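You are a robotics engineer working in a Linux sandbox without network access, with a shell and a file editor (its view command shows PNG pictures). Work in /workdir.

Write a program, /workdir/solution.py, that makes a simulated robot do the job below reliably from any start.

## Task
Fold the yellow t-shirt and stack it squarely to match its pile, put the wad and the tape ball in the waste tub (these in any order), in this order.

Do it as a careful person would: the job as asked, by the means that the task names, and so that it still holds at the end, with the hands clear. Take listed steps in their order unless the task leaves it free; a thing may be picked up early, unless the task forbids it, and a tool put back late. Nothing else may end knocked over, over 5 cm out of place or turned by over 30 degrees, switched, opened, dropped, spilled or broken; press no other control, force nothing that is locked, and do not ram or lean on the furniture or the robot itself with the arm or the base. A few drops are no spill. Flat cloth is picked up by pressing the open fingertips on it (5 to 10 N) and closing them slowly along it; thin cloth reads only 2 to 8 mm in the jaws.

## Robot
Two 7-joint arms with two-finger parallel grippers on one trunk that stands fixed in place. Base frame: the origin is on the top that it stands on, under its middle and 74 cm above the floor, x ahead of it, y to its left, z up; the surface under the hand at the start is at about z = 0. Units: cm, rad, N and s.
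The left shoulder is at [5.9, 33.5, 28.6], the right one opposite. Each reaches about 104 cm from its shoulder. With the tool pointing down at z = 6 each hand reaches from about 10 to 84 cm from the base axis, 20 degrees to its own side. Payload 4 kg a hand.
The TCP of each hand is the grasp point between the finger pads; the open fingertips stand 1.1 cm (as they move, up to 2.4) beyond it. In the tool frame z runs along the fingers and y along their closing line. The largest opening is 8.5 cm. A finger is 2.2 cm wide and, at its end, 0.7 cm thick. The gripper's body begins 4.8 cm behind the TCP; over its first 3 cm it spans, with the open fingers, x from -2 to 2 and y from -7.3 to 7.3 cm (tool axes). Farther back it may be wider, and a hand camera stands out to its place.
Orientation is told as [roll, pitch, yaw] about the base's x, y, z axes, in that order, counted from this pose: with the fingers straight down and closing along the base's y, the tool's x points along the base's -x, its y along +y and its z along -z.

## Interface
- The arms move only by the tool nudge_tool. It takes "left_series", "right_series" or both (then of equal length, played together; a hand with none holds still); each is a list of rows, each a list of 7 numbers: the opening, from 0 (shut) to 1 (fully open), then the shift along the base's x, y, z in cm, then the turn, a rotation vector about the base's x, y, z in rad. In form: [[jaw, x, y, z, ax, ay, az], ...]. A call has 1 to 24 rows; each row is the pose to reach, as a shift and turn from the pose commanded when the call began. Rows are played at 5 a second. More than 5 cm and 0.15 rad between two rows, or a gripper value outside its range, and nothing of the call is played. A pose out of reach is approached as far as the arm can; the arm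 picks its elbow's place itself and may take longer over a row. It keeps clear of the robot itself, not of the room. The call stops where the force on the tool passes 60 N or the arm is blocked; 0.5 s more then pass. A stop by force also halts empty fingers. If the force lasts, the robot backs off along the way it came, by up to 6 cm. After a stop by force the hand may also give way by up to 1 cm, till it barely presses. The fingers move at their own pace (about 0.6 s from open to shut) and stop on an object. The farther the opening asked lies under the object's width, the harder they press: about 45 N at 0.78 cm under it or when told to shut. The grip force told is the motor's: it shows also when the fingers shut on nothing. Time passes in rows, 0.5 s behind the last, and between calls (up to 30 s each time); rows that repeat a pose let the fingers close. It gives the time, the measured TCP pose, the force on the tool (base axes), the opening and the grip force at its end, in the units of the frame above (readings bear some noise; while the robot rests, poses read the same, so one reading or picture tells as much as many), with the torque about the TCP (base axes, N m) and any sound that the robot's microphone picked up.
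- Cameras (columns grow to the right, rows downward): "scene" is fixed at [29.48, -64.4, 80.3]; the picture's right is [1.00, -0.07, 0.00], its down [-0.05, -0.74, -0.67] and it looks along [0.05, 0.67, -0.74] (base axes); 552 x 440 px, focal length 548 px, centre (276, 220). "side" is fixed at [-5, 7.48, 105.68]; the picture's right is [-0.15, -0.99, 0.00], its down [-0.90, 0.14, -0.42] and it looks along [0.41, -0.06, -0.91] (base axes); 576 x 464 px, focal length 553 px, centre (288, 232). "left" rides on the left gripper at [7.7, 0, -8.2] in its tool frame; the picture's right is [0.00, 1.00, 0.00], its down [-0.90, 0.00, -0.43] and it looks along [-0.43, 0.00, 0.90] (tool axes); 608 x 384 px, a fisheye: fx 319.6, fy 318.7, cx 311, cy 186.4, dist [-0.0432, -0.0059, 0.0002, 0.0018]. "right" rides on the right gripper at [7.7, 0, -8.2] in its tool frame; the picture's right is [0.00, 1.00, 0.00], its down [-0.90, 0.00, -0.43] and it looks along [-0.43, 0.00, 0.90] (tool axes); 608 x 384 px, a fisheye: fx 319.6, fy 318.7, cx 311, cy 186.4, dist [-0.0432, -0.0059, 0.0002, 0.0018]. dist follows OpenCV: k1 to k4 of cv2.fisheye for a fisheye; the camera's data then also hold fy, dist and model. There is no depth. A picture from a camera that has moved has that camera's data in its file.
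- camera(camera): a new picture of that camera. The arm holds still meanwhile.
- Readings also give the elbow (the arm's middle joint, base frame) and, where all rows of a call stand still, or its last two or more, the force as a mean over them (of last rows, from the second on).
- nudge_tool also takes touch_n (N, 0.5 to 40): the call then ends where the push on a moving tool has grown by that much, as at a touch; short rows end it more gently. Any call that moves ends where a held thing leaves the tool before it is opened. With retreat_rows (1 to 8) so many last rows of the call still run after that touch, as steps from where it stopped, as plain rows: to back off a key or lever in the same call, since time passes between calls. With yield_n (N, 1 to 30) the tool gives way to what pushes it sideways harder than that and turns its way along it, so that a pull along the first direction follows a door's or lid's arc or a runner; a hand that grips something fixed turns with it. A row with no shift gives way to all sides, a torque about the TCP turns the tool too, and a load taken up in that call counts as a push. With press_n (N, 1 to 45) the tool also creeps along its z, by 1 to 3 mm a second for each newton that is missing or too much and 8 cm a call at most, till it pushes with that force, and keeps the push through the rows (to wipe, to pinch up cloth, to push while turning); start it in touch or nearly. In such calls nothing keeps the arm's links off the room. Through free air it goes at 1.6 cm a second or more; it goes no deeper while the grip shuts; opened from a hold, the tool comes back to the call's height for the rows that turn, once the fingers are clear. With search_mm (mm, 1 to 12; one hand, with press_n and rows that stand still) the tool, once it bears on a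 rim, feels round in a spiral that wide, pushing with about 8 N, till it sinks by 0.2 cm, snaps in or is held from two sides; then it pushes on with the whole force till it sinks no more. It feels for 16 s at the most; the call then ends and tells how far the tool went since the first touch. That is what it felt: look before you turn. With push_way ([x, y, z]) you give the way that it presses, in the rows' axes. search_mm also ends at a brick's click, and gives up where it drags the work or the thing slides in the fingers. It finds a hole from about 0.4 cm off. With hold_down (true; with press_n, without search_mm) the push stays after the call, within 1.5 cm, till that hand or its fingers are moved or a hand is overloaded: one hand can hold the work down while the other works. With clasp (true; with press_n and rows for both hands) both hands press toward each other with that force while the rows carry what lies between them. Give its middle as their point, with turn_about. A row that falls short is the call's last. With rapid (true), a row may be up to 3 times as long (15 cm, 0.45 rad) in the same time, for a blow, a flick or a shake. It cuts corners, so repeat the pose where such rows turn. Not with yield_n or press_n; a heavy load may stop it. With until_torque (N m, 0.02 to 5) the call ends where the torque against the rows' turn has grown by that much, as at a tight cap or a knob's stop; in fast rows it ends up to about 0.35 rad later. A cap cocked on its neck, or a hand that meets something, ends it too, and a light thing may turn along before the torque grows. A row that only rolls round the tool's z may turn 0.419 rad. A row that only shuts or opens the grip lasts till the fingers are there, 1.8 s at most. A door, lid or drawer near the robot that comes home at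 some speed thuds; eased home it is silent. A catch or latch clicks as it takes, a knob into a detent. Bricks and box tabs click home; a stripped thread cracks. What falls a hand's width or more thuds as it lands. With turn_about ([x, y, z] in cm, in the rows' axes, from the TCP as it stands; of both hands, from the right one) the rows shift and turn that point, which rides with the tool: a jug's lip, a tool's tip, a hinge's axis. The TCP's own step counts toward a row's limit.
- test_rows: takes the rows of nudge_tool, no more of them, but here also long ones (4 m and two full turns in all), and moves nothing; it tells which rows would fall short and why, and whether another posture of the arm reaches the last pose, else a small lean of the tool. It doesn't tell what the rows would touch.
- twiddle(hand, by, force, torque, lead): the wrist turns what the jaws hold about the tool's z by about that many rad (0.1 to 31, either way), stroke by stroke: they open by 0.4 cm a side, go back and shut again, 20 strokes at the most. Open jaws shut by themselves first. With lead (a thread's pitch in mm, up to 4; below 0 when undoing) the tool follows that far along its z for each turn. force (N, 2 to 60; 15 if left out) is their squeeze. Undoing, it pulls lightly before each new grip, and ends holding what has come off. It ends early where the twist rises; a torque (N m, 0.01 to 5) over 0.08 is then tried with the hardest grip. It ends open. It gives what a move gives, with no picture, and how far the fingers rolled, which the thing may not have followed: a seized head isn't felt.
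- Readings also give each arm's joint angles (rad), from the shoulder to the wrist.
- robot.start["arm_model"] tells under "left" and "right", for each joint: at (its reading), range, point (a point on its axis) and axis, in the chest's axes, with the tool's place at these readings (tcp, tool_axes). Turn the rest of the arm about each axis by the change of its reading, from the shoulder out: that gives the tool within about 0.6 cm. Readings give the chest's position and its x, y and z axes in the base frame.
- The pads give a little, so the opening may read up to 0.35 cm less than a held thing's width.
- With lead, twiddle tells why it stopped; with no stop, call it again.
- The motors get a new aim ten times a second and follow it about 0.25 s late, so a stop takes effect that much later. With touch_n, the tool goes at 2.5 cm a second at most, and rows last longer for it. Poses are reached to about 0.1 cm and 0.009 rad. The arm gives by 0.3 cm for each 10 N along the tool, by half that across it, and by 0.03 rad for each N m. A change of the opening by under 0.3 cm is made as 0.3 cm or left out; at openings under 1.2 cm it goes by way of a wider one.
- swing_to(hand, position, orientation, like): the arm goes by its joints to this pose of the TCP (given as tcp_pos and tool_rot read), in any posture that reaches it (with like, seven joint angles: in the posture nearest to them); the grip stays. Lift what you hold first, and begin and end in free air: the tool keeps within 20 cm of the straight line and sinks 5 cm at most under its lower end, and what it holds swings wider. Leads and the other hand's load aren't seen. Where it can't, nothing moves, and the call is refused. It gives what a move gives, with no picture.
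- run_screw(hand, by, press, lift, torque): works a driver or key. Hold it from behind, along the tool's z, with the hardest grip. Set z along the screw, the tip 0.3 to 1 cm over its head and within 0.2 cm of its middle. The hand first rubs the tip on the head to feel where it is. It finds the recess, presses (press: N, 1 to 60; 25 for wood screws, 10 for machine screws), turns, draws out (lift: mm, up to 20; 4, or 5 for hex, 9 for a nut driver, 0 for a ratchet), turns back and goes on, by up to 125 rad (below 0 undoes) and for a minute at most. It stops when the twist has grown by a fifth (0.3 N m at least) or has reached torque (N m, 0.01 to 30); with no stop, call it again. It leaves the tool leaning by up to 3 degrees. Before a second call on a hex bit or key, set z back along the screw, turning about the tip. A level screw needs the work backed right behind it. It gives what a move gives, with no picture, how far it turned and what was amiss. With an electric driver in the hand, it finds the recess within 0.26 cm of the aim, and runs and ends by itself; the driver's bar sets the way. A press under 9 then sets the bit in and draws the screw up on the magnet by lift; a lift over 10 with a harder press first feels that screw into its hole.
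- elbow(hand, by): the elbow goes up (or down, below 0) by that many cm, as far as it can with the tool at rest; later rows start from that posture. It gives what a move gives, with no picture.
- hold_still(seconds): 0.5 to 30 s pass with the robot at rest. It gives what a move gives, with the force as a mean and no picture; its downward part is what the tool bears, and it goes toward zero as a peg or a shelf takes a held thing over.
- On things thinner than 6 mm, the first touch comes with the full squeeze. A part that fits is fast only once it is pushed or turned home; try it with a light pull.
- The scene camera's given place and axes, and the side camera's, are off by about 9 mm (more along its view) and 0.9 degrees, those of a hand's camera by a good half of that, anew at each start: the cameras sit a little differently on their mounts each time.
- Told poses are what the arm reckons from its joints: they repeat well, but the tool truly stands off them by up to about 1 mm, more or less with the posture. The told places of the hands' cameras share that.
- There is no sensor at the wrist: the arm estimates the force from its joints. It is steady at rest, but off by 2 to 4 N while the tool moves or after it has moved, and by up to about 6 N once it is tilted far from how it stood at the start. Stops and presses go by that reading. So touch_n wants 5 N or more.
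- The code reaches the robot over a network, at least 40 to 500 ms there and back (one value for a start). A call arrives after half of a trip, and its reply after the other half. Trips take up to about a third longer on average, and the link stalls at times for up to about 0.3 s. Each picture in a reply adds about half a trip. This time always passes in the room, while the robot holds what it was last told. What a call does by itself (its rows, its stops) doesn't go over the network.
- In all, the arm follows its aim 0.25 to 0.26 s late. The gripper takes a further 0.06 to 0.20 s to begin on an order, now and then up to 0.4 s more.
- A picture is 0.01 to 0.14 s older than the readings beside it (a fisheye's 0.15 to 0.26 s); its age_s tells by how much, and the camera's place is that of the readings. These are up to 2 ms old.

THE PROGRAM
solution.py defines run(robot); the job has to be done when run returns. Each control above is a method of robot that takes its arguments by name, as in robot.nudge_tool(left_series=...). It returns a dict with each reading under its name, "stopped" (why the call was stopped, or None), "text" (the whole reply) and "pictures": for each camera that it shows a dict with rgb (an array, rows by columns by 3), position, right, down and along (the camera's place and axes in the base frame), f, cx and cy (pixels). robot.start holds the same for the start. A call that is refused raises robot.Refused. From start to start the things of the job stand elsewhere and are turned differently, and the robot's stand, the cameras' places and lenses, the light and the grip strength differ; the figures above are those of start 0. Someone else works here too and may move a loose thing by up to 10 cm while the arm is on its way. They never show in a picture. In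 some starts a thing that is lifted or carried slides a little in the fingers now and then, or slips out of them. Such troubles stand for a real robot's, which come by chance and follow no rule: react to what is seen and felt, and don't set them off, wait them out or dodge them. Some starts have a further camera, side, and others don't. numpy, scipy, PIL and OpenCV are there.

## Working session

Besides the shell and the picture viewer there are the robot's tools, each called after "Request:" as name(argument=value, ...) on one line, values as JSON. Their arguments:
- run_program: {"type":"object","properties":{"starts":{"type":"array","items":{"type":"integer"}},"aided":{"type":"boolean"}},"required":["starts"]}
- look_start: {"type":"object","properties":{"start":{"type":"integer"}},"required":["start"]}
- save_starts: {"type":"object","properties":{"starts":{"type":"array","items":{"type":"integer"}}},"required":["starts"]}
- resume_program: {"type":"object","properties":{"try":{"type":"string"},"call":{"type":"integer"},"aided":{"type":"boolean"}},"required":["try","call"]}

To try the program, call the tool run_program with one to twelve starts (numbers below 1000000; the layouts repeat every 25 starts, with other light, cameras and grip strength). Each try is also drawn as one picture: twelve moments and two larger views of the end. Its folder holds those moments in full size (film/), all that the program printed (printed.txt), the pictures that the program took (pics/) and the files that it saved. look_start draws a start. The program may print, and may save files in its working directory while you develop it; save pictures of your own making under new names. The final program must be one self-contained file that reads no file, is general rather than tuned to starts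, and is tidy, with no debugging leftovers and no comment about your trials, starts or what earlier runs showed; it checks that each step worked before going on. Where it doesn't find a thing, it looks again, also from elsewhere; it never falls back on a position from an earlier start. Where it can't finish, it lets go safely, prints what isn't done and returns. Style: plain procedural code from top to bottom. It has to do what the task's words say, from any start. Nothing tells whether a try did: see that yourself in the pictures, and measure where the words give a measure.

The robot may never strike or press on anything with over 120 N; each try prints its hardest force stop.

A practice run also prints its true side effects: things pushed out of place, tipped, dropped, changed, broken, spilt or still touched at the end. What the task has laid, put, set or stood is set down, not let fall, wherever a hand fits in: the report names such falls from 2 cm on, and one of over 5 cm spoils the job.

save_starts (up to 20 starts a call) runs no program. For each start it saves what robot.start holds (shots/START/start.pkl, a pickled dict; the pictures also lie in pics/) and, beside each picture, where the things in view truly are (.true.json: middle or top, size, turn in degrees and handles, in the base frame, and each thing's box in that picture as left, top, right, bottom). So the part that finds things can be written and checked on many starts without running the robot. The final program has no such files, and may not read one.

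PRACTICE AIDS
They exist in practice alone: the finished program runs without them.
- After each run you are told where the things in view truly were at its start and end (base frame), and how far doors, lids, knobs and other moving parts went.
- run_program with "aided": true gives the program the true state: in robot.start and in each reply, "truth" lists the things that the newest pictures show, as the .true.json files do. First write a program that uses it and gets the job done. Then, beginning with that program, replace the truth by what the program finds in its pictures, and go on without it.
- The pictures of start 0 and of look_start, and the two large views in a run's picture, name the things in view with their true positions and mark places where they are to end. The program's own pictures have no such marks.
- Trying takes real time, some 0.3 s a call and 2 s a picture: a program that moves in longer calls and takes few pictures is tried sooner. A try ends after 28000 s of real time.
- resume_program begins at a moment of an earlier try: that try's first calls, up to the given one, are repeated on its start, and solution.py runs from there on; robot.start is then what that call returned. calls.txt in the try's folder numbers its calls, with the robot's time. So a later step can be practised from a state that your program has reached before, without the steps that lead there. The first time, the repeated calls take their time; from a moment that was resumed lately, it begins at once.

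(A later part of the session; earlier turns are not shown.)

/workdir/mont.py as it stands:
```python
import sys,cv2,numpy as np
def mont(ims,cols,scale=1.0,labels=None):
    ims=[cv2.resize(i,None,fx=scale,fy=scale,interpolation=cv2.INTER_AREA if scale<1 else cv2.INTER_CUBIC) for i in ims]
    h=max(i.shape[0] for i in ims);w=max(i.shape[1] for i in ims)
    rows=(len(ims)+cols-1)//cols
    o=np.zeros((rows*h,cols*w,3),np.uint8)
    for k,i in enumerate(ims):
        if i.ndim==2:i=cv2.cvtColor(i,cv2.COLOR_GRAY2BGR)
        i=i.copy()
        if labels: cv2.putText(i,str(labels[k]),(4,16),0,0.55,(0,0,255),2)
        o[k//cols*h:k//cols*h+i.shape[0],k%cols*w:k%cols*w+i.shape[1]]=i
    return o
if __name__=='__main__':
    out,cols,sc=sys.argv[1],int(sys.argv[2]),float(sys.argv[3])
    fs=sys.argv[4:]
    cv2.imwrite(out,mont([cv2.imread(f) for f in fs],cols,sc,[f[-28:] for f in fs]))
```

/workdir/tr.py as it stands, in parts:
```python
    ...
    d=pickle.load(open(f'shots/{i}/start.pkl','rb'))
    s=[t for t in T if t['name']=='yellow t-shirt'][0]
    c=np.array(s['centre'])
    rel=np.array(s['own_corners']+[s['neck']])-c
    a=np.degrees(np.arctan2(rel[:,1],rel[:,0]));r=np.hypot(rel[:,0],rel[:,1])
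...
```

View /workdir/v/a.png

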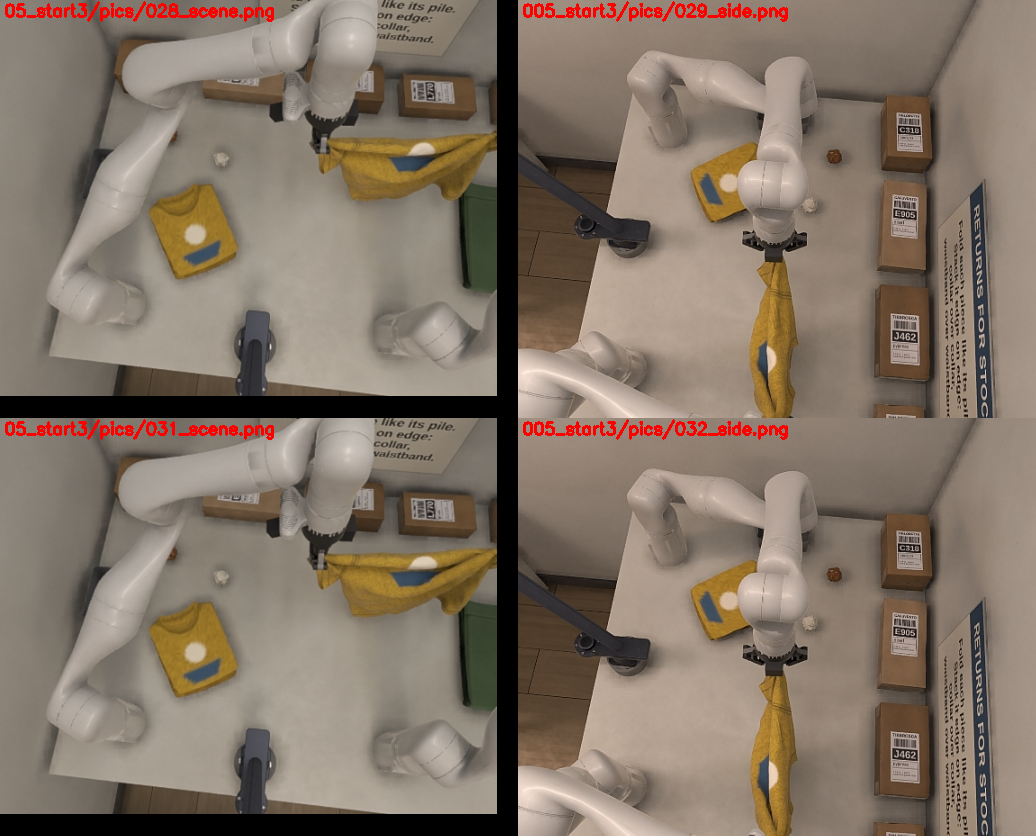

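```bash
cd /workdir && cat > lib.py <<'E'
import time, pickle
import numpy as np, cv2
from scipy.spatial.transform import Rotation as Rot
R0=np.diag([-1.,1.,-1.])
HANDS=('left','right')
SIDE={'left':1,'right':-1}
SHOULDER={'left':np.array([6.,33.,28.6]),'right':np.array([6.,-33.,28.6])}
TIP=2.4
S={'n':0}
rad=np.radians
def unit(a): return np.array([np.cos(a),np.sin(a)])
def ang(v): return np.arctan2(v[1],v[0])
def wrap(a): return (a+np.pi)%(2*np.pi)-np.pi
def xyz(p,z): return np.array([p[0],p[1],z],float)
def azim(h,p): return ang(np.asarray(p)[:2]-SHOULDER[h][:2])
def inrange(h,p,yaw):
    mid=azim(h,p)+SIDE[h]*np.pi
    return mid+wrap(yaw-mid)
def wrist_ok(h,tip,d):
    w=tip-33.4*d-SHOULDER[h]
    D=np.linalg.norm(w)
    if D>71 or D<27: return False
    r=np.hypot(w[0],w[1])
    el=np.arctan2(w[2],r)-np.arccos((D*D+31.4**2-42.1**2)/(2*D*31.4))
    f=np.array([w[0]/r*np.cos(el),w[1]/r*np.cos(el),np.sin(el)])
    return f@d>np.cos(1.9)
def lean_rot(l): return Rot.from_rotvec([l[1],-l[0],0])
def full_lean(h,q):
    out=unit(azim(h,q))
    for a in np.arange(0,1.5,0.01):
        l=q[4:6]+a*out
        if wrist_ok(h,q[:3],lean_rot(l).apply([0,0,-1.])): return l
    return q[4:6]
def tool(h,q):
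    r=lean_rot(full_lean(h,q))*Rot.from_rotvec([0,0,q[3]])
    return q[:3]-TIP*r.apply([0,0,-1.]),r
def pos(h): return np.array(S['r'][h+'_tcp_pos'],float)
def rot(h): return Rot.from_euler('xyz',S['r'][h+'_tool_rot'])
def tip(h): return pos(h)+TIP*rot(h).apply([0,0,-1.])
def sync(h,jaw):
    r=rot(h);d=r.apply([0,0,-1.])
    l=d[:2]/max(np.hypot(*d[:2]),1e-9)*np.arccos(np.clip(-d[2],-1,1))
    yaw=(lean_rot(l).inv()*r).as_rotvec()[2]
    guess=azim(h,tip(h))+SIDE[h]*(np.pi-S['r'][h+'_joint angles'][6])
    S['q'][h]=np.r_[tip(h),guess+wrap(yaw-guess),l,jaw]
def init(robot):
    S['robot']=robot; S['r']=robot.start; S['t0']=time.time();S['q']={}
    S['truth']=robot.start.get('truth')
    for h in HANDS:
        w=robot.start[h+'_width']
        sync(h,0 if w<1.3 else min(w,8.5))
def log(tag):
    r=S['r']
    print(f"{tag}: t={r['time_s']:.1f} wall={time.time()-S['t0']:.0f} {r['stopped'] or ''}",*[f"| {h[0]} {tip(h).round(1).tolist()} j7={r[h+'_joint angles'][6]:.1f} F{r[h+'_contact_force']} w{r[h+'_width']}" for h in HANDS])
def nudge(**k):
    S['r']=S['robot'].nudge_tool(**k)
    S['bad']=bool(S['r']['stopped']) or 'out of reach' in S['r']['text']
    for l in S['r']['text'].split('\n'):
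        if not(l.startswith(('left_','right_','chest','time_s')) or 'joints allow' in l): print('   !',l[:260])
    return S['r']
def W(p=None,z=None,yaw=None,lean=None,jaw=None):
    q=np.full(7,np.nan)
    if p is not None: q[:len(p)]=p
    if z is not None: q[2]=z
    if yaw is not None: q[3]=yaw
    if lean is not None: q[4:6]=lean
    if jaw is not None: q[6]=jaw
    return q
def path(ways,step=4.5,turn=0.14,**k):
    cur={h:S['q'][h].copy() for h in ways}
    seq={h:[] for h in ways}
    for i in range(len(next(iter(ways.values())))):
        nx={h:np.where(np.isnan(ways[h][i]),cur[h],ways[h][i]) for h in ways}
        n=max(1,max(int(np.ceil(max(np.linalg.norm((nx[h]-cur[h])[:3])/step,np.linalg.norm((nx[h]-cur[h])[3:6])/turn))) for h in ways))
        last={h:tool(h,cur[h]) for h in ways};t=0
        while t<1-1e-9:
            dt=min(1/n,1-t)
            for _ in range(12):
                qs={h:cur[h]+(nx[h]-cur[h])*(t+dt) for h in ways}
                ts={h:tool(h,qs[h]) for h in ways}
                if all(np.linalg.norm(ts[h][0]-last[h][0])<=max(step,4.5)*1.02 and (ts[h][1]*last[h][1].inv()).magnitude()<=turn*1.02 for h in ways):break
                dt*=0.8
            t+=dt;last=ts
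            for h in ways: seq[h].append((*ts[h],qs[h]))
        cur=nx
    return play(seq,**k)
def play(seq,**k):
    N=len(next(iter(seq.values())))
    base={h:(pos(h),rot(h)) for h in seq}
    m=3 if k.get('rapid') else 1
    if any(np.linalg.norm(seq[h][0][0]-base[h][0])>4.95*m or (seq[h][0][1]*base[h][1].inv()).magnitude()>0.149*m for h in seq):
        for h in seq:
            p,r,q=seq[h][0]
            seq[h].insert(0,((p+base[h][0])/2,Rot.from_rotvec((r*base[h][1].inv()).as_rotvec()/2)*base[h][1],q))
        N+=1
    a=0
    while a<N:
        b=a+1
        while b<min(N,a+24) and all((seq[h][b][1]*base[h][1].inv()).magnitude()<2.65 for h in seq): b+=1
        args={h+'_series':[[float(np.clip(q[6]/8.5,0,1)),*map(float,p-base[h][0]),*map(float,(r*base[h][1].inv()).as_rotvec())] for p,r,q in seq[h][a:b]] for h in seq}
        nudge(**args,**k)
        for h in seq:
            base[h]=seq[h][b-1][:2]; S['q'][h]=seq[h][b-1][2].copy()
        if S['bad'] or any(np.linalg.norm(pos(h)-base[h][0])>1.5 for h in seq):
            for h in seq: sync(h,S['q'][h][6])
            print('   ! short');return False
        a=b
    return True
def go(h,step=4.5,**k): return path({h:[W(**k)]},step)
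def snap(cam,tag=''):
    r=S['robot'].camera(camera=cam); p=r['pictures'][cam]
    S['n']+=1
    p=dict(p); p['truth']=r.get('truth'); p['read']={k:v for k,v in S['r'].items() if k not in('pictures','truth','text','arm_model')}
    if r.get('truth') is not None: S['truth']=r['truth']
    pickle.dump(p,open(f"s{S['n']:03d}_{cam}_{tag}.pkl",'wb'))
    return p
def thing(n):
    for t in S.get('truth') or []:
        if t['name']==n and 'centre' in t: return t
def shirt(): return thing('yellow t-shirt')
def tr(tag=''):
    t=shirt()
    if t: print('   TRUE',tag,t['own_corners'],'neck',t['neck'],'open',t['lies_open'],'top',t['top_z'],'c',t['centre'])
def pinch(hs,force=7):
    nudge(**{h+'_series':[[S['q'][h][6]/8.5*f,0,0,0,0,0,0] for f in (1,1,1,1,.5,0)] for h in hs},press_n=force)
    for h in hs: S['q'][h][6]=0; S['q'][h][:3]=tip(h)
    log('pinch')
def eye(h,p,z,yaw):
    """hand pose that has the camera at p,z looking down"""
    u=unit(yaw)
    return W(p=np.asarray(p[:2])+2.3*u,z=z-12.9,yaw=inrange(h,p,yaw),lean=-0.45*u)
def project(cam,P):
    d=np.asarray(P,float)-cam['position']
    x,y,z=d@cam['right'],d@cam['down'],d@cam['along']
    if cam.get('model')=='fisheye':
        r=np.maximum(np.hypot(x,y),1e-9);t=np.arctan2(r,z);k=cam['dist']
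        s=t*(1+k[0]*t**2+k[1]*t**4+k[2]*t**6+k[3]*t**8)/r
    else: s=1/np.maximum(z,1e-6)
    return np.stack([cam['cx']+cam['f']*x*s,cam['cy']+cam.get('fy',cam['f'])*y*s],-1)
def ortho(cam,x0,x1,y0,y1,z=0.2,ppc=8):
    X,Y=np.meshgrid(np.arange(x1,x0,-1/ppc),np.arange(y1,y0,-1/ppc),indexing='ij')
    uv=project(cam,np.stack([X,Y,np.full_like(X,z)],-1)).astype(np.float32)
    return cv2.remap(np.ascontiguousarray(cam['rgb']),uv[...,0]-.5,uv[...,1]-.5,cv2.INTER_CUBIC)
E
cat > ov.py <<'E'
import sys,pickle,glob
from lib import *
from mont import mont
def grid(im,x0,x1,y0,y1,ppc):
    for x in range(int(np.ceil(x0/10))*10,int(x1),10):
        for y in range(int(np.ceil(y0/10))*10,int(y1),10):
            cv2.drawMarker(im,(int((y1-y)*ppc),int((x1-x)*ppc)),(255,0,0),cv2.MARKER_CROSS,6)
        cv2.putText(im,str(x),(0,int((x1-x)*ppc)),0,.35,(255,0,0))
    for y in range(int(np.ceil(y0/10))*10,int(y1),10): cv2.putText(im,str(y),(int((y1-y)*ppc)-8,im.shape[0]-3),0,.35,(255,0,0))
if __name__=='__main__':
    box=[float(a) for a in sys.argv[1].split(',')];ppc=float(sys.argv[2]);cols=int(sys.argv[3]);ims=[]
    for f in sys.argv[4:]:
        c=pickle.load(open(f,'rb'))
        if 'raw' in f:
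            im=c['rgb'][...,::-1];s=(box[3]-box[2])*ppc/im.shape[1];ims.append(cv2.resize(im,None,fx=s,fy=s));continue
        im=ortho(c,*box[:4],z=box[4] if len(box)>4 else .2,ppc=ppc)[...,::-1].copy();grid(im,*box[:4],ppc)
        for t in c.get('truth') or []:
            if t['name']=='yellow t-shirt':
                for k,p in enumerate(t['own_corners']+[t['neck']]):
                    cv2.circle(im,(int((box[3]-p[1])*ppc),int((box[1]-p[0])*ppc)),2,(0,0,255),-1)
        ims.append(im)
    cv2.imwrite('v/a.png',mont(ims,cols,1,[f[5:-4].replace('start','') for f in sys.argv[4:]]))
E
cat > solution.py <<'E'
import sys,os
sys.path.insert(0,'/workdir')
from lib import *
def two(c,a,half,z,**k):
    return {h:W(p=np.array(c)+SIDE[h]*half*unit(a),z=z,**k) for h in HANDS}
def seq(*l): return {h:[w[h] for w in l] for h in l[0]}
def run(robot):
    init(robot)
    a=np.array([50.6,-36.2]);b=np.array([35.3,-21.8])
    path({'right':[W(a,22,rad(-240),0,3)],'left':[W([45,15],30,rad(180),0,3)]},9,.3,rapid=True);log('a')
    path({'left':[W(b,22,rad(280),0,3)]},9,.3,rapid=True);log('a')
    path({h:[W(z=0.6)] for h in HANDS});log('down')
    pinch(HANDS)
    path({'right':[W([45,-40],20),W([50,-42],40,rad(-270))],'left':[W([40,-12],20),W([50,-1],40,rad(270))]},3);log('up');snap('scene','raw');tr()
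    path(seq(two([50,-21.5],rad(90),22,40)),2);log('wide');snap('scene','raw');tr()
    path(seq(two([58,-21.5],rad(90),22,36),two([56,-21.5],rad(90),22,30),two([27,-21.5],rad(90),22,4),two([23,-21.5],rad(90),22,1)),3);log('laid')
    path({h:[W(jaw=3),W(z=10)] for h in HANDS});log('rel')
    path({'left':[W([40,15],25)],'right':[eye('right',[38,-22],50,rad(180))]});log('look')
    snap('right');tr()
    robot.hold_still(seconds=3);log('still')
    robot.hold_still(seconds=3);log('still')
E
```

```text
(no output)
```

Request:
run_program(starts=[3,28,53,78], aided=true)

```text
start 3: the program crashed; ended at 21 s after 10 calls; force stops 0; side effects: returned tee is still touched; picture: runs/006_start3/film.png
truly, at the start (base frame, cm): yellow t-shirt middle [43.6, -28.7, 3.2], its own corners (two of the hem, then the upper outer ends) [[35.9, -30.6, 0.1], [42.9, -28.5, 0.1], [50.2, -37.6, 0.1], [36.8, -22.2, 0.1]], the middle of its top edge [52.3, -29.5, 0.5], 20% lying open; wad middle [47.8, 14.3, 1.8], turned 6.0 degrees; waste tub top [38.0, 42.7, 0.4], turned -90.0 degrees; tape ball middle [53.4, 29.9, 1.7], turned 92.0 degrees; waste tub middle [38.0, 42.7, 3.0], turned -90.0 degrees; folded yellow t-shirt middle [27.2, 19.1, 3.1], turned -60.0 degrees; returned parcel middle [72.6, -18.0, 3.8], turned -89.0 degrees; folded yellow t-shirt middle [26.8, 18.9, 1.0], turned -62.0 degrees; returned parcel middle [72.6, 37.0, 5.0], turned -88.0 degrees; returned parcel middle [72.6, 10.0, 3.0], turned -91.0 degrees
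truly, at the end (base frame, cm): yellow t-shirt middle [50.4, -41.0, 17.6], its own corners (two of the hem, then the upper outer ends) [[53.0, -30.6, 0.3], [47.3, -44.2, 12.1], [49.8, -44.5, 39.8], [54.3, -44.3, 0.1]], the middle of its top edge [44.5, -40.9, 19.1], 12% lying open; wad middle [47.8, 14.3, 1.8], turned 6.0 degrees; waste tub top [38.0, 42.7, 0.4], turned -90.0 degrees; tape ball middle [53.4, 29.9, 1.7], turned 92.0 degrees
a: t=4.6 wall=3  | l [45.0, 15.0, 30.0] j7=0.0 F[-0.1, -1.1, -0.2] w2.97 | r [50.7, -36.2, 22.1] j7=-0.6 F[0.4, -0.7, -0.3] w2.99
   ! left hand out of reach, approached as far as the arm can: row 6 (row 6: the arm would meet the other arm; short by 4.9 cm and 0.209 rad)
   ! short
a: t=7.6 wall=6  | l [36.5, -17.1, 23.0] j7=-2.0 F[-0.1, -0.5, 1.0] w2.97 | r [50.6, -36.2, 22.1] j7=-0.5 F[0.6, -0.6, -0.5] w2.99
down: t=9.2 wall=9  | l [36.5, -17.1, 0.6] j7=-1.8 F[0.1, -0.8, 0.1] w2.97 | r [50.6, -36.2, 0.5] j7=-0.3 F[0.1, 0.5, 0.7] w2.99
pinch: t=16.1 wall=50  | l [36.5, -17.2, -0.0] j7=-1.8 F[-2.2, -0.8, 7.4] w0.0 | r [50.7, -36.3, 0.3] j7=-0.3 F[-1.1, 2.5, 7.3] w0.68
up: t=20.0 wall=77  | l [50.0, -0.9, 39.7] j7=-1.9 F[1.0, -0.8, -0.1] w0.0 | r [49.9, -41.9, 39.7] j7=-1.0 F[0.1, -0.3, -0.1] w0.44
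   TRUE  [[45.0, -30.3, 0.2], [43.5, -44.2, 12.7], [49.7, -42.8, 39.5], [56.1, -42.5, 0.3]] neck [43.7, -41.6, 19.1] open 0.13 top 41.2 c [50.2, -39.5, 17.4]
wide: t=21.0 wall=84  | l [50.0, 0.5, 39.9] j7=-1.9 F[-0.1, -1.3, 0.3] w0.0 | r [49.9, -43.5, 40.0] j7=-1.0 F[0.2, -0.2, -1.1] w0.44
   TRUE  [[52.8, -30.5, 0.3], [46.1, -45.1, 12.4], [49.8, -44.5, 39.8], [54.3, -44.3, 0.1]] neck [44.4, -41.4, 19.2] open 0.12 top 41.5 c [50.5, -41.2, 17.6]
Traceback (most recent call last):
  File "solution.py", line 16, in run
    path(seq(two([58,-21.5],rad(90),22,36),two([56,-21.5],rad(90),22,30),two([27,-21.5],rad(90),22,4),two([23,-21.5],rad(90),22,1)),3);log('laid')
    ~~~~^^^^^^^^^^^^^^^^^^^^^^^^^^^^^^^^^^^^^^^^^^^^^^^^^^^^^^^^^^^^^^^^^^^^^^^^^^^^^^^^^^^^^^^^^^^^^^^^^^^^^^^^^^^^^^^^^^^^^^^^^^^^^^
  File "/workdir/lib.py", line 86, in path
    return play(seq,**k)
  File "/workdir/lib.py", line 101, in play
    nudge(**args,**k)
    ~~~~~^^^^^^^^^^^^
  File "/workdir/lib.py", line 56, in nudge
    S['r']=S['robot'].nudge_tool(**k)
           ~~~~~~~~~~~~~~~~~~~~~^^^^^
Refused: row 22 steps farther than a row can; nothing moved

start 28: the program crashed; ended at 25 s after 10 calls; force stops 0; side effects: returned tee is still touched; picture: runs/006_start28/film.png
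truly, at the start (base frame, cm): yellow t-shirt middle [43.6, -28.7, 3.2], its own corners (two of the hem, then the upper outer ends) [[35.9, -30.6, 0.1], [42.9, -28.5, 0.1], [50.2, -37.6, 0.1], [36.8, -22.2, 0.1]], the middle of its top edge [52.3, -29.5, 0.5], 20% lying open; wad middle [47.8, 14.3, 1.8], turned 6.0 degrees; waste tub top [38.0, 42.7, 0.4], turned -90.0 degrees; tape ball middle [53.4, 29.9, 1.7], turned 92.0 degrees; folded yellow t-shirt middle [27.2, 19.1, 3.1], turned -60.0 degrees; folded yellow t-shirt middle [26.8, 18.9, 1.0], turned -62.0 degrees; waste tub middle [38.0, 42.7, 3.0], turned -90.0 degrees; returned parcel middle [72.6, 37.0, 5.0], turned -88.0 degrees
truly, at the end (base frame, cm): yellow t-shirt middle [49.8, -41.1, 17.1], its own corners (two of the hem, then the upper outer ends) [[41.2, -34.4, 0.2], [43.5, -39.1, 11.4], [49.9, -44.6, 39.8], [53.9, -46.7, 0.1]], the middle of its top edge [43.5, -38.3, 19.0], 13% lying open; wad middle [47.8, 14.3, 1.8], turned 6.0 degrees; waste tub top [38.0, 42.7, 0.4], turned -90.0 degrees; tape ball middle [53.4, 29.9, 1.7], turned 92.0 degrees
a: t=4.8 wall=3  | l [45.0, 15.0, 30.1] j7=-0.1 F[-0.5, 2.1, -2.1] w2.96 | r [50.7, -36.2, 22.0] j7=-0.5 F[-0.2, -0.7, 0.5] w2.96
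   ! left hand out of reach, approached as far as the arm can: row 6 (row 6: the arm would meet the other arm; short by 6.7 cm and 0.297 rad)
   ! short
a: t=8.1 wall=5  | l [37.0, -15.4, 23.3] j7=-1.9 F[1.0, 1.0, -1.6] w2.96 | r [50.6, -36.2, 22.0] j7=-0.5 F[-0.8, -0.4, 0.9] w2.96
down: t=10.4 wall=10  | l [37.0, -15.3, 0.6] j7=-1.7 F[-0.1, 1.9, -1.8] w2.96 | r [50.5, -36.2, 0.5] j7=-0.2 F[0.1, 0.5, 0.7] w2.96
pinch: t=17.6 wall=54  | l [37.0, -15.5, -0.0] j7=-1.7 F[-2.4, 1.7, 6.7] w0.0 | r [50.7, -36.2, 0.3] j7=-0.2 F[-1.8, 0.5, 7.1] w0.72
up: t=21.8 wall=80  | l [49.9, -0.8, 39.5] j7=-1.8 F[0.1, 2.1, -1.8] w0.0 | r [49.8, -42.0, 39.7] j7=-0.9 F[-1.3, 0.4, 0.0] w0.43
   TRUE  [[40.3, -34.2, 0.2], [43.0, -37.0, 11.3], [49.7, -43.1, 39.4], [53.7, -46.4, 0.1]] neck [43.8, -36.0, 18.7] open 0.12 top 40.9 c [49.4, -39.7, 16.8]
wide: t=23.7 wall=89  | l [50.1, 0.5, 39.9] j7=-1.8 F[-0.7, 1.3, -1.5] w0.0 | r [50.0, -43.5, 40.0] j7=-0.9 F[-1.4, 0.0, -0.3] w0.43
   TRUE  [[41.2, -34.4, 0.2], [43.5, -39.0, 11.4], [49.9, -44.6, 39.7], [53.9, -46.7, 0.1]] neck [43.7, -38.1, 19.0] open 0.13 top 41.2 c [49.8, -41.0, 17.0]
Traceback (most recent call last):
  File "solution.py", line 16, in run
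    path(seq(two([58,-21.5],rad(90),22,36),two([56,-21.5],rad(90),22,30),two([27,-21.5],rad(90),22,4),two([23,-21.5],rad(90),22,1)),3);log('laid')
    ~~~~^^^^^^^^^^^^^^^^^^^^^^^^^^^^^^^^^^^^^^^^^^^^^^^^^^^^^^^^^^^^^^^^^^^^^^^^^^^^^^^^^^^^^^^^^^^^^^^^^^^^^^^^^^^^^^^^^^^^^^^^^^^^^^
  File "/workdir/lib.py", line 86, in path
    return play(seq,**k)
  File "/workdir/lib.py", line 101, in play
    nudge(**args,**k)
    ~~~~~^^^^^^^^^^^^
  File "/workdir/lib.py", line 56, in nudge
    S['r']=S['robot'].nudge_tool(**k)
           ~~~~~~~~~~~~~~~~~~~~~^^^^^
Refused: row 22 steps farther than a row can; nothing moved

start 53: the program crashed; ended at 22 s after 10 calls; force stops 0; side effects: returned tee is still touched; picture: runs/006_start53/film.png
truly, at the start (base frame, cm): yellow t-shirt middle [43.6, -28.7, 3.2], its own corners (two of the hem, then the upper outer ends) [[35.9, -30.6, 0.1], [42.9, -28.5, 0.1], [50.3, -37.6, 0.1], [36.8, -22.1, 0.1]], the middle of its top edge [52.3, -29.5, 0.5], 20% lying open; wad middle [47.7, 14.3, 1.8], turned 6.0 degrees; waste tub top [38.0, 42.7, 0.4], turned -90.0 degrees; tape ball middle [53.4, 29.9, 1.7], turned 92.0 degrees; folded yellow t-shirt middle [27.2, 19.1, 3.1], turned -60.0 degrees; folded yellow t-shirt middle [26.8, 19.0, 1.0], turned -62.0 degrees; waste tub middle [38.0, 42.7, 3.0], turned -90.0 degrees; returned parcel middle [72.6, -18.0, 3.8], turned -89.0 degrees; returned parcel middle [72.6, 10.0, 3.0], turned -91.0 degrees
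truly, at the end (base frame, cm): yellow t-shirt middle [49.5, -41.3, 15.7], its own corners (two of the hem, then the upper outer ends) [[39.6, -33.2, 0.2], [42.8, -44.9, 10.1], [49.9, -44.5, 39.8], [56.3, -40.1, 0.1]], the middle of its top edge [44.3, -45.3, 17.1], 15% lying open; wad middle [47.7, 14.3, 1.8], turned 6.0 degrees; waste tub top [38.0, 42.7, 0.4], turned -90.0 degrees; tape ball middle [53.4, 29.9, 1.7], turned 92.0 degrees
a: t=4.6 wall=3  | l [45.0, 14.9, 30.0] j7=-0.1 F[1.3, 2.4, 1.1] w2.97 | r [50.6, -36.2, 22.0] j7=-0.5 F[-0.4, 1.6, -0.7] w2.97
   ! left hand out of reach, approached as far as the arm can: row 5 (row 5: the arm would meet the other arm; short by 1.6 cm and 0.07 rad)
   ! short
a: t=7.2 wall=5  | l [37.3, -14.1, 23.7] j7=-1.8 F[0.1, 0.6, 1.7] w2.97 | r [50.6, -36.2, 22.0] j7=-0.5 F[-0.2, 2.0, -0.6] w2.97
down: t=9.2 wall=8  | l [37.3, -14.1, 0.6] j7=-1.6 F[0.2, 1.4, 0.7] w2.97 | r [50.5, -36.3, 0.6] j7=-0.2 F[-0.3, 0.6, -0.7] w2.97
pinch: t=16.4 wall=52  | l [37.3, -14.1, 0.0] j7=-1.6 F[-0.7, 1.1, 6.4] w0.0 | r [50.7, -36.3, 0.2] j7=-0.2 F[-1.1, 0.5, 7.1] w0.63
up: t=20.2 wall=73  | l [50.0, -0.9, 39.7] j7=-1.9 F[0.8, -0.1, -0.2] w0.0 | r [49.8, -41.9, 39.7] j7=-0.9 F[-0.5, 1.2, -1.6] w0.59
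   TRUE  [[39.6, -33.2, 0.2], [45.6, -47.9, 10.2], [49.7, -43.0, 39.5], [56.7, -38.9, 0.1]] neck [45.6, -47.0, 17.1] open 0.16 top 41.0 c [49.8, -40.6, 15.5]
wide: t=21.5 wall=80  | l [50.0, 0.5, 40.1] j7=-1.9 F[0.1, 1.4, -0.1] w0.0 | r [50.1, -43.5, 40.0] j7=-0.9 F[-0.9, 1.5, -1.6] w0.59
   TRUE  [[39.6, -33.2, 0.2], [45.2, -48.1, 10.2], [49.9, -44.5, 39.8], [56.3, -39.9, 0.1]] neck [45.7, -47.3, 17.2] open 0.16 top 41.4 c [49.9, -41.6, 15.7]
Traceback (most recent call last):
  File "solution.py", line 16, in run
    path(seq(two([58,-21.5],rad(90),22,36),two([56,-21.5],rad(90),22,30),two([27,-21.5],rad(90),22,4),two([23,-21.5],rad(90),22,1)),3);log('laid')
    ~~~~^^^^^^^^^^^^^^^^^^^^^^^^^^^^^^^^^^^^^^^^^^^^^^^^^^^^^^^^^^^^^^^^^^^^^^^^^^^^^^^^^^^^^^^^^^^^^^^^^^^^^^^^^^^^^^^^^^^^^^^^^^^^^^
  File "/workdir/lib.py", line 86, in path
    return play(seq,**k)
  File "/workdir/lib.py", line 101, in play
    nudge(**args,**k)
    ~~~~~^^^^^^^^^^^^
  File "/workdir/lib.py", line 56, in nudge
    S['r']=S['robot'].nudge_tool(**k)
           ~~~~~~~~~~~~~~~~~~~~~^^^^^
Refused: row 22 steps farther than a row can; nothing moved

start 78: the program crashed; ended at 22 s after 10 calls; force stops 0; side effects: returned tee is still touched; picture: runs/006_start78/film.png
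truly, at the start (base frame, cm): yellow t-shirt middle [43.6, -28.7, 3.2], its own corners (two of the hem, then the upper outer ends) [[35.9, -30.6, 0.1], [42.9, -28.5, 0.1], [50.2, -37.6, 0.1], [36.8, -22.2, 0.1]], the middle of its top edge [52.3, -29.5, 0.5], 20% lying open; wad middle [47.8, 14.3, 1.8], turned 6.0 degrees; waste tub top [38.0, 42.7, 0.4], turned -90.0 degrees; tape ball middle [53.4, 29.9, 1.7], turned 92.0 degrees; folded yellow t-shirt middle [27.2, 19.1, 3.1], turned -60.0 degrees; folded yellow t-shirt middle [26.8, 18.9, 1.0], turned -62.0 degrees; returned parcel middle [72.6, -18.0, 3.8], turned -89.0 degrees; waste tub middle [38.0, 42.7, 3.0], turned -90.0 degrees; returned parcel middle [72.6, 10.0, 3.0], turned -91.0 degrees
truly, at the end (base frame, cm): yellow t-shirt middle [49.8, -22.7, 29.7], its own corners (two of the hem, then the upper outer ends) [[49.3, -9.8, 10.1], [49.6, -39.1, 12.7], [49.9, -44.3, 39.7], [49.7, 1.3, 37.7]], the middle of its top edge [51.5, -22.5, 28.2], 17% lying open; wad middle [47.8, 14.3, 1.8], turned 6.0 degrees; waste tub top [38.0, 42.7, 0.4], turned -90.0 degrees; tape ball middle [53.4, 29.9, 1.7], turned 92.0 degrees
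a: t=4.5 wall=3  | l [45.0, 15.0, 30.0] j7=-0.0 F[0.3, 0.0, 0.5] w2.95 | r [50.6, -36.2, 22.0] j7=-0.8 F[-0.3, 1.5, 1.0] w2.95
a: t=7.6 wall=5  | l [35.3, -21.8, 22.0] j7=-2.4 F[1.2, 1.6, 0.4] w2.95 | r [50.6, -36.2, 22.0] j7=-0.8 F[-0.4, 1.5, 1.1] w2.95
down: t=9.2 wall=8  | l [35.3, -21.9, 0.7] j7=-2.2 F[0.8, -0.4, 0.7] w2.95 | r [50.6, -36.2, 0.6] j7=-0.7 F[-0.7, 0.0, 0.1] w2.95
pinch: t=16.3 wall=56  | l [35.5, -21.9, 0.3] j7=-2.2 F[0.0, 1.9, 6.9] w0.2 | r [50.7, -36.2, 0.2] j7=-0.6 F[-2.0, 0.7, 6.3] w0.53
up: t=20.6 wall=81  | l [49.9, -0.9, 39.4] j7=-1.9 F[-0.4, 0.0, 0.0] w0.2 | r [49.9, -42.0, 39.7] j7=-1.2 F[-0.5, 0.0, -1.5] w0.53
   TRUE  [[50.5, -9.9, 8.8], [48.8, -39.1, 12.2], [49.8, -42.9, 39.5], [49.4, 0.2, 37.2]] neck [51.3, -22.8, 26.3] open 0.2 top 41.1 c [49.8, -22.7, 28.2]
wide: t=21.4 wall=86  | l [49.9, 0.4, 40.0] j7=-1.9 F[0.1, -2.0, 0.9] w0.2 | r [50.0, -43.5, 39.9] j7=-1.2 F[-1.4, 2.0, 0.4] w0.53
   TRUE  [[49.6, -9.8, 10.1], [49.8, -39.1, 12.7], [49.9, -44.3, 39.7], [49.7, 1.3, 37.7]] neck [51.4, -22.5, 28.2] open 0.17 top 41.3 c [49.8, -22.7, 29.7]
Traceback (most recent call last):
  File "solution.py", line 16, in run
    path(seq(two([58,-21.5],rad(90),22,36),two([56,-21.5],rad(90),22,30),two([27,-21.5],rad(90),22,4),two([23,-21.5],rad(90),22,1)),3);log('laid')
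    ~~~~^^^^^^^^^^^^^^^^^^^^^^^^^^^^^^^^^^^^^^^^^^^^^^^^^^^^^^^^^^^^^^^^^^^^^^^^^^^^^^^^^^^^^^^^^^^^^^^^^^^^^^^^^^^^^^^^^^^^^^^^^^^^^^
  File "/workdir/lib.py", line 86, in path
    return play(seq,**k)
  File "/workdir/lib.py", line 101, in play
    nudge(**args,**k)
    ~~~~~^^^^^^^^^^^^
  File "/workdir/lib.py", line 56, in nudge
    S['r']=S['robot'].nudge_tool(**k)
           ~~~~~~~~~~~~~~~~~~~~~^^^^^
Refused: row 22 steps farther than a row can; nothing moved
```

```bash
cd /workdir; ls runs; d=$(ls -d runs/*|tail -1); cut -c1-300 $d/printed.txt|head -8; stat -c '%w %y %n' runs/*/printed.txt | tail -4; python3 ov.py 5,70,-55,10 7 4 $(for d in $(ls -d runs/*|tail -4); do echo $d/s002*; done) $(for d in $(ls -d runs/*|tail -4); do echo $d/s003*; done)
```

```text
003_start3
004_start3
005_start3
006_start28
006_start3
006_start53
006_start78
a: t=4.5 wall=3  | l [45.0, 15.0, 30.0] j7=-0.0 F[0.3, 0.0, 0.5] w2.95 | r [50.6, -36.2, 22.0] j7=-0.8 F[-0.3, 1.5, 1.0] w2.95
a: t=7.6 wall=5  | l [35.3, -21.8, 22.0] j7=-2.4 F[1.2, 1.6, 0.4] w2.95 | r [50.6, -36.2, 22.0] j7=-0.8 F[-0.4, 1.5, 1.1] w2.95
down: t=9.2 wall=8  | l [35.3, -21.9, 0.7] j7=-2.2 F[0.8, -0.4, 0.7] w2.95 | r [50.6, -36.2, 0.6] j7=-0.7 F[-0.7, 0.0, 0.1] w2.95
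pinch: t=16.3 wall=56  | l [35.5, -21.9, 0.3] j7=-2.2 F[0.0, 1.9, 6.9] w0.2 | r [50.7, -36.2, 0.2] j7=-0.6 F[-2.0, 0.7, 6.3] w0.53
up: t=20.6 wall=81  | l [49.9, -0.9, 39.4] j7=-1.9 F[-0.4, 0.0, 0.0] w0.2 | r [49.9, -42.0, 39.7] j7=-1.2 F[-0.5, 0.0, -1.5] w0.53
   TRUE  [[50.5, -9.9, 8.8], [48.8, -39.1, 12.2], [49.8, -42.9, 39.5], [49.4, 0.2, 37.2]] neck [51.3, -22.8, 26.3] open 0.2 top 41.1 c [49.8, -22.7, 28.2]
wide: t=21.4 wall=86  | l [49.9, 0.4, 40.0] j7=-1.9 F[0.1, -2.0, 0.9] w0.2 | r [50.0, -43.5, 39.9] j7=-1.2 F[-1.4, 2.0, 0.4] w0.53
   TRUE  [[49.6, -9.8, 10.1], [49.8, -39.1, 12.7], [49.9, -44.3, 39.7], [49.7, 1.3, 37.7]] neck [51.4, -22.5, 28.2] open 0.17 top 41.3 c [49.8, -22.7, 29.7]
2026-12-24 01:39:16.565993599 +0000 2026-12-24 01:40:51.549874884 +0000 runs/006_start28/printed.txt
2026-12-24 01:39:17.649879101 +0000 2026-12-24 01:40:45.157875172 +0000 runs/006_start3/printed.txt
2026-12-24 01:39:16.463442547 +0000 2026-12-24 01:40:39.717875416 +0000 runs/006_start53/printed.txt
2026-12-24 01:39:17.809879094 +0000 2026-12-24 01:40:46.717875101 +0000 runs/006_start78/printed.txtTraceback (most recent call last):
  File "/workdir/ov.py", line 13, in <module>
    c=pickle.load(open(f,'rb'))
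                  ~~~~^^^^^^^^
FileNotFoundError: [Errno 2] No such file or directory: 'runs/006_start28/s003*'
```

View /workdir/v/a.png

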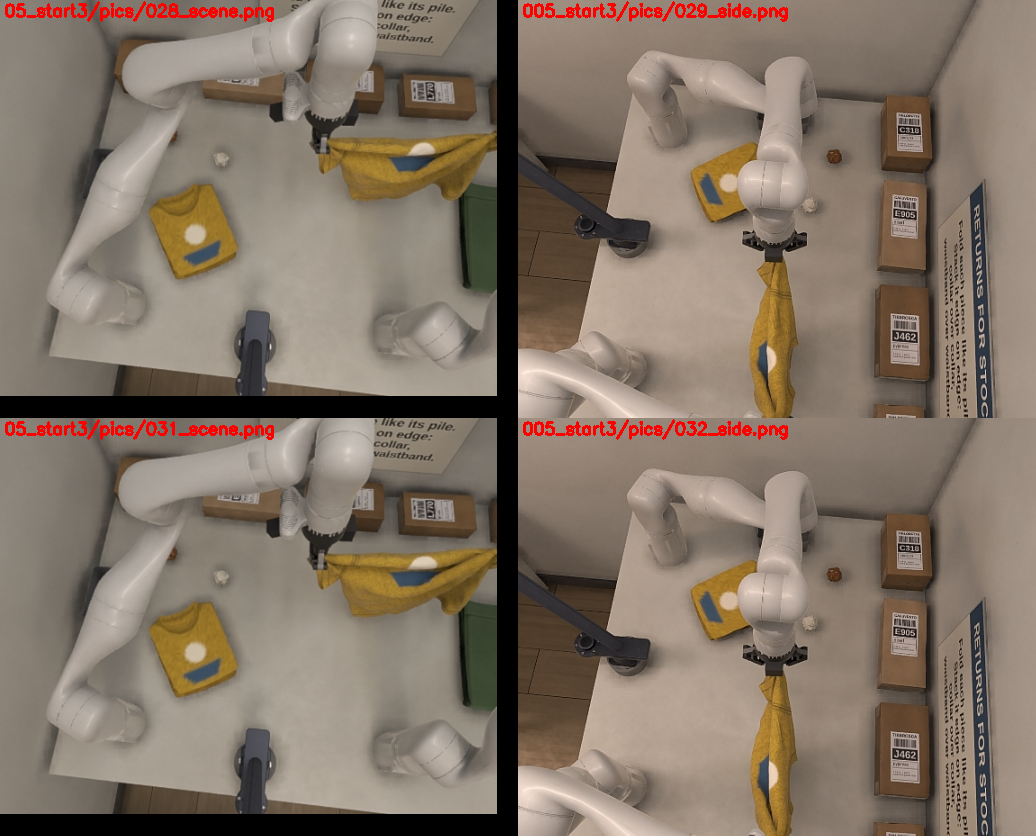

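```bash
cd /workdir && python3 - <<'E'
from lib import *
def margins(r,z,a):
    d=np.array([np.sin(a),-np.cos(a)]);w=np.array([r,z-28.6])-33.4*d;D=np.linalg.norm(w)
    if D>73.4: return D,9
    el=np.arctan2(w[1],w[0])-np.arccos(np.clip((D*D+31.4**2-42.1**2)/(2*D*31.4),-1,1))
    return D,np.arccos(unit(el)@d)
print('   ',*[f'{r:4d}' for r in range(15,96,5)])
for z in range(70,-1,-5):
    row=[]
    for r in range(15,96,5):
        A=np.arange(0,1.6,.01);ok=[(lambda m:m[0]<71.5 and m[1]<1.93)(margins(r,z,a)) for a in A]
        row.append(f'{np.degrees(A[np.argmax(ok)]):4.0f}' if any(ok) else '   -')
    print(f'{z:3d}',*row)
print()
def f(r,z): return np.clip(0.028*(np.hypot(r-15,z+3)-54),0,1.1)
for z in range(70,-1,-5):
    print(f'{z:3d}',*[(lambda m:f"{np.degrees(f(r,z)):3.0f}"+(' ' if 26<m[0]<72 and m[1]<1.96 else '*'))(margins(r,z,f(r,z))) for r in range(15,96,5)])
E
```

```text
      15   20   25   30   35   40   45   50   55   60   65   70   75   80   85   90   95
 70   46   42   39   37   37   37   40   43   46   50   55   60   65   71   78   87    -
 65   38   34   32   29   29   29   30   34   38   43   48   53   58   64   71   79   91
 60   30   26   23   21   21   21   22   25   30   36   41   46   52   58   65   73   83
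 55   21   17   14   13   13   13   15   17   22   28   34   40   46   52   59   66   76
 50   11    6    4    3    4    5    7   10   14   21   27   33   40   46   53   61   70
 45    0    0    0    0    0    0    0    3    7   14   21   28   34   41   49   56   65
 40    0    0    0    0    0    0    0    0    1    7   15   22   29   37   44   52   61
 35    0    0    0    0    0    0    0    0    0    1    9   17   25   32   40   48   57
 30    0    0    0    0    0    0    0    0    0    0    5   13   21   28   36   44   53
 25    0    0    0    0    0    0    0    0    0    0    1    9   17   25   33   41   50
 20    0    0    0    0    0    0    0    0    0    0    0    5   14   22   30   38   48
 15    0    0    0    0    0    0    0    0    0    0    0    2   11   19   28   37   46
 10    0    0    0    0    0    0    0    0    0    0    0    1    9   17   26   35   45
  5    0    0    0    0    0    0    0    0    0    0    0    0    7   16   25   34   45
  0    0    0    0    0    0    0    0    0    0    0    0    0    6   15   24   34   45

 70  30*  31*  32*  33*  35*  37   40   43   47   51   55   60   63*  63*  63*  63*  63*
 65  22*  23*  24*  25*  27*  30   33   36   40   44   49   54   59   63   63*  63*  63*
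 60  14*  15*  16*  17*  19   22   25   29   33   38   42   48   53   59   63*  63*  63*
 55   6*   7*   8*   9*  12   15   18   22   26   31   36   42   47   53   59   63*  63*
 50   0*   0*   0*   2    4    7   11   15   20   25   30   36   42   48   54   61   63*
 45   0    0    0    0    0    0    4    9   14   19   25   30   37   43   50   56   63*
 40   0    0    0    0    0    0    0    2    8   13   19   25   32   38   45   52   59*
 35   0    0    0    0    0    0    0    0    2    8   14   21   27   34   41   48   55*
 30   0    0    0    0    0    0    0    0    0    3    9   16   23   30   38   45   52*
 25   0    0    0    0    0    0    0    0    0    0    5   12   20   27   34   42   49 
 20   0    0    0    0    0    0    0    0    0    0    2    9   16   24   32   39   47*
 15   0*   0    0    0    0    0    0    0    0    0    0    6   14   22   29   37   45*
 10   0*   0*   0    0    0    0    0    0    0    0    0    4   12   20   28   35   43*
  5   0*   0*   0    0    0    0    0    0    0    0    0    3   10   18   26   34   42*
  0   0*   0*   0*   0    0    0    0    0    0    0    0    2   10   18   26   34   42*
```

```bash
cd /workdir && python3 - <<'E'
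s=open('lib.py').read()
a=s.index('def wrist_ok');b=s.index('def lean_rot')
s=s[:a]+s[b:]
a=s.index('def full_lean');b=s.index('def tool(')
s=s[:a]+'''def full_lean(h,q):
    out=q[:2]-SHOULDER[h][:2];r=np.linalg.norm(out);out=out/r
    need=min(0.028*(np.hypot(r-22,q[2]+2)-47),1.1)
    return q[4:6]+max(need-q[4:6]@out,0)*out
def posture(h,q,swivel=0.0):
    """joint angles with the elbow up, swivelled to the arm's own side"""
    p,r=tool(h,q);d=r.apply([0,0,-1.]);w=p-31*d-SHOULDER[h];D=np.clip(np.linalg.norm(w),15,73.4);u=w/np.linalg.norm(w)
    up=np.array([0,0,1.])-u[2]*u;up=Rot.from_rotvec(-SIDE[h]*swivel*u).apply(up/np.linalg.norm(up))
    a=np.arccos((D*D+42.1**2-31.4**2)/(2*D*42.1));e=np.cos(a)*u+np.sin(a)*up
    f=w-42.1*e;f/=np.linalg.norm(f);n=np.cross(up,u)
    j=Rot.from_matrix(np.c_[np.cross(n,e),n,e]).as_euler('ZYZ')
    k=Rot.from_matrix(np.c_[np.cross(n,f),n,f].T@r.as_matrix()@R0).as_euler('ZYZ')
    s=-SIDE[h]
    return np.array([s*j[0],j[1],s*j[2],np.arccos(e@f),s*k[0],k[1],wrap(np.pi+s*k[2])])
def swing(h,w,swivel=0.2):
    q=np.where(np.isnan(w),S['q'][h],w);q[6]=S['q'][h][6]
    p,r=tool(h,q);like=posture(h,q,swivel)
    S['r']=S['robot'].swing_to(hand=h,position=p.tolist(),orientation=r.as_euler('xyz').tolist(),like=like.tolist())
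    S['q'][h]=q
    print('   swing',like.round(2),S['r'][h+'_joint angles'],S['r'][h+'_elbow'])
'''+s[b:]
s=s.replace("R0=np.diag","import builtins\ndef print(*a):\n    with open('log.txt','a') as f: builtins.print(*a,file=f)\nR0=np.diag",1)
open('lib.py','w').write(s)
E
python3 - <<'E'
import lib,pickle,numpy as np
from lib import Rot
d=pickle.load(open('/workdir/shots/0/start.pkl','rb'))
for h in ('left','right'):
  for sw in (0,.1,.2,.3):
    print(h,sw,lib.posture(h,np.r_[np.array(d[h+'_tcp_pos'])-[0,0,2.4],0,0,0,0],sw).round(2),d[h+'_joint angles'])
E
```

```text
left 0 [ 0.32  0.17  0.    1.76 -0.    1.21 -2.82] [-0.182, 0.218, -0.607, 1.747, 0.134, 1.215, 2.677]
left 0.1 [-0.04  0.19  0.43  1.76 -0.08  1.21 -2.73] [-0.182, 0.218, -0.607, 1.747, 0.134, 1.215, 2.677]
left 0.2 [-0.3   0.22  0.76  1.76 -0.16  1.22 -2.64] [-0.182, 0.218, -0.607, 1.747, 0.134, 1.215, 2.677]
left 0.3 [-0.47  0.27  1.    1.76 -0.24  1.24 -2.55] [-0.182, 0.218, -0.607, 1.747, 0.134, 1.215, 2.677]
right 0 [ 0.44  0.27 -0.    1.58 -0.    1.29 -2.7 ] [-0.101, 0.36, -0.757, 1.564, 0.253, 1.318, 2.452]
right 0.1 [ 0.22  0.28  0.29  1.58 -0.08  1.29 -2.62] [-0.101, 0.36, -0.757, 1.564, 0.253, 1.318, 2.452]
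right 0.2 [ 0.03  0.3   0.55  1.58 -0.16  1.3  -2.53] [-0.101, 0.36, -0.757, 1.564, 0.253, 1.318, 2.452]
right 0.3 [-0.12  0.34  0.78  1.58 -0.24  1.32 -2.45] [-0.101, 0.36, -0.757, 1.564, 0.253, 1.318, 2.452]
```

```bash
cd /workdir && sed -i 's/j\[1\],s\*j\[2\],np.arccos(e@f),s\*k\[0\],k\[1\],wrap(np.pi+s\*k\[2\])/j[1],-s*j[2],np.arccos(e@f),-s*k[0],k[1],wrap(np.pi-s*k[2])/' lib.py && cat >> lib.py <<'E'
def two(c,a,half,z,**k):
    return {h:W(p=np.array(c)+SIDE[h]*half*unit(a),z=z,**k) for h in HANDS}
def seq(*l): return {h:[w[h] for w in l] for h in l[0]}
E
cat > solution.py <<'E'
import sys,os
sys.path.insert(0,'/workdir')
from lib import *
def run(robot):
    init(robot)
    a=np.array([50.6,-36.2]);b=np.array([35.3,-21.8])
    swing('right',W(a,16,rad(-240),0));log('a')
    swing('left',W(b,16,rad(280),0));log('a')
    path({h:[W(z=8,jaw=3),W(z=0.6)] for h in HANDS});log('down')
    pinch(HANDS)
    path({'right':[W([45,-40],20),W([50,-42],40,rad(-270))],'left':[W([40,-12],20),W([50,-1],40,rad(270))]},3);log('up');snap('scene','raw');tr()
    for w in (23,24,25):
        path(seq(two([50,-21.5],rad(90),w,40)),2);log('wide');snap('scene','raw');tr()
    path(seq(two([58,-21.5],rad(90),23,36),two([56,-21.5],rad(90),23,29),two([27,-21.5],rad(90),23,4),two([23,-21.5],rad(90),23,1)),3);log('laid')
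    path({h:[W(jaw=3),W(z=10)] for h in HANDS});log('rel')
    path({'left':[W([40,15],25)],'right':[eye('right',[38,-22],50,rad(180))]});log('look')
    snap('right');tr()
    S['r']=robot.hold_still(seconds=3);log('still')
    S['r']=robot.hold_still(seconds=3);log('still')
E
```

```text
(no output)
```

Request:
run_program(starts=[3], aided=true)

```text
start 3: the program ran to its end; ended at 60 s after 18 calls; force stops 0; side effects: none; picture: runs/007_start3/film.png
truly, at the start (base frame, cm): yellow t-shirt middle [43.6, -28.7, 3.2], its own corners (two of the hem, then the upper outer ends) [[35.9, -30.6, 0.1], [42.9, -28.5, 0.1], [50.2, -37.6, 0.1], [36.8, -22.2, 0.1]], the middle of its top edge [52.3, -29.5, 0.5], 20% lying open; wad middle [47.8, 14.3, 1.8], turned 6.0 degrees; waste tub top [38.0, 42.7, 0.4], turned -90.0 degrees; tape ball middle [53.4, 29.9, 1.7], turned 92.0 degrees; waste tub middle [38.0, 42.7, 3.0], turned -90.0 degrees; folded yellow t-shirt middle [27.2, 19.1, 3.1], turned -60.0 degrees; returned parcel middle [72.6, -18.0, 3.8], turned -89.0 degrees; folded yellow t-shirt middle [26.8, 18.9, 1.0], turned -62.0 degrees; returned parcel middle [72.6, 37.0, 5.0], turned -88.0 degrees; returned parcel middle [72.6, 10.0, 3.0], turned -91.0 degrees
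truly, at the end (base frame, cm): yellow t-shirt middle [33.5, -23.0, 0.7], its own corners (two of the hem, then the upper outer ends) [[52.7, -9.0, 0.2], [50.9, -39.8, 0.2], [25.8, -45.6, 0.4], [26.8, 0.5, 0.3]], the middle of its top edge [35.9, -22.6, 0.6], 68% lying open; wad middle [47.8, 14.3, 1.8], turned 6.0 degrees; waste tub top [38.0, 42.7, 0.4], turned -90.0 degrees; tape ball middle [53.4, 29.9, 1.7], turned 92.0 degrees; folded yellow t-shirt middle [27.2, 19.1, 3.1], turned -60.0 degrees; folded yellow t-shirt middle [26.8, 18.9, 1.0], turned -62.0 degrees; waste tub middle [38.0, 42.7, 3.0], turned -90.0 degrees; returned parcel middle [72.6, 10.0, 3.0], turned -91.0 degrees
```

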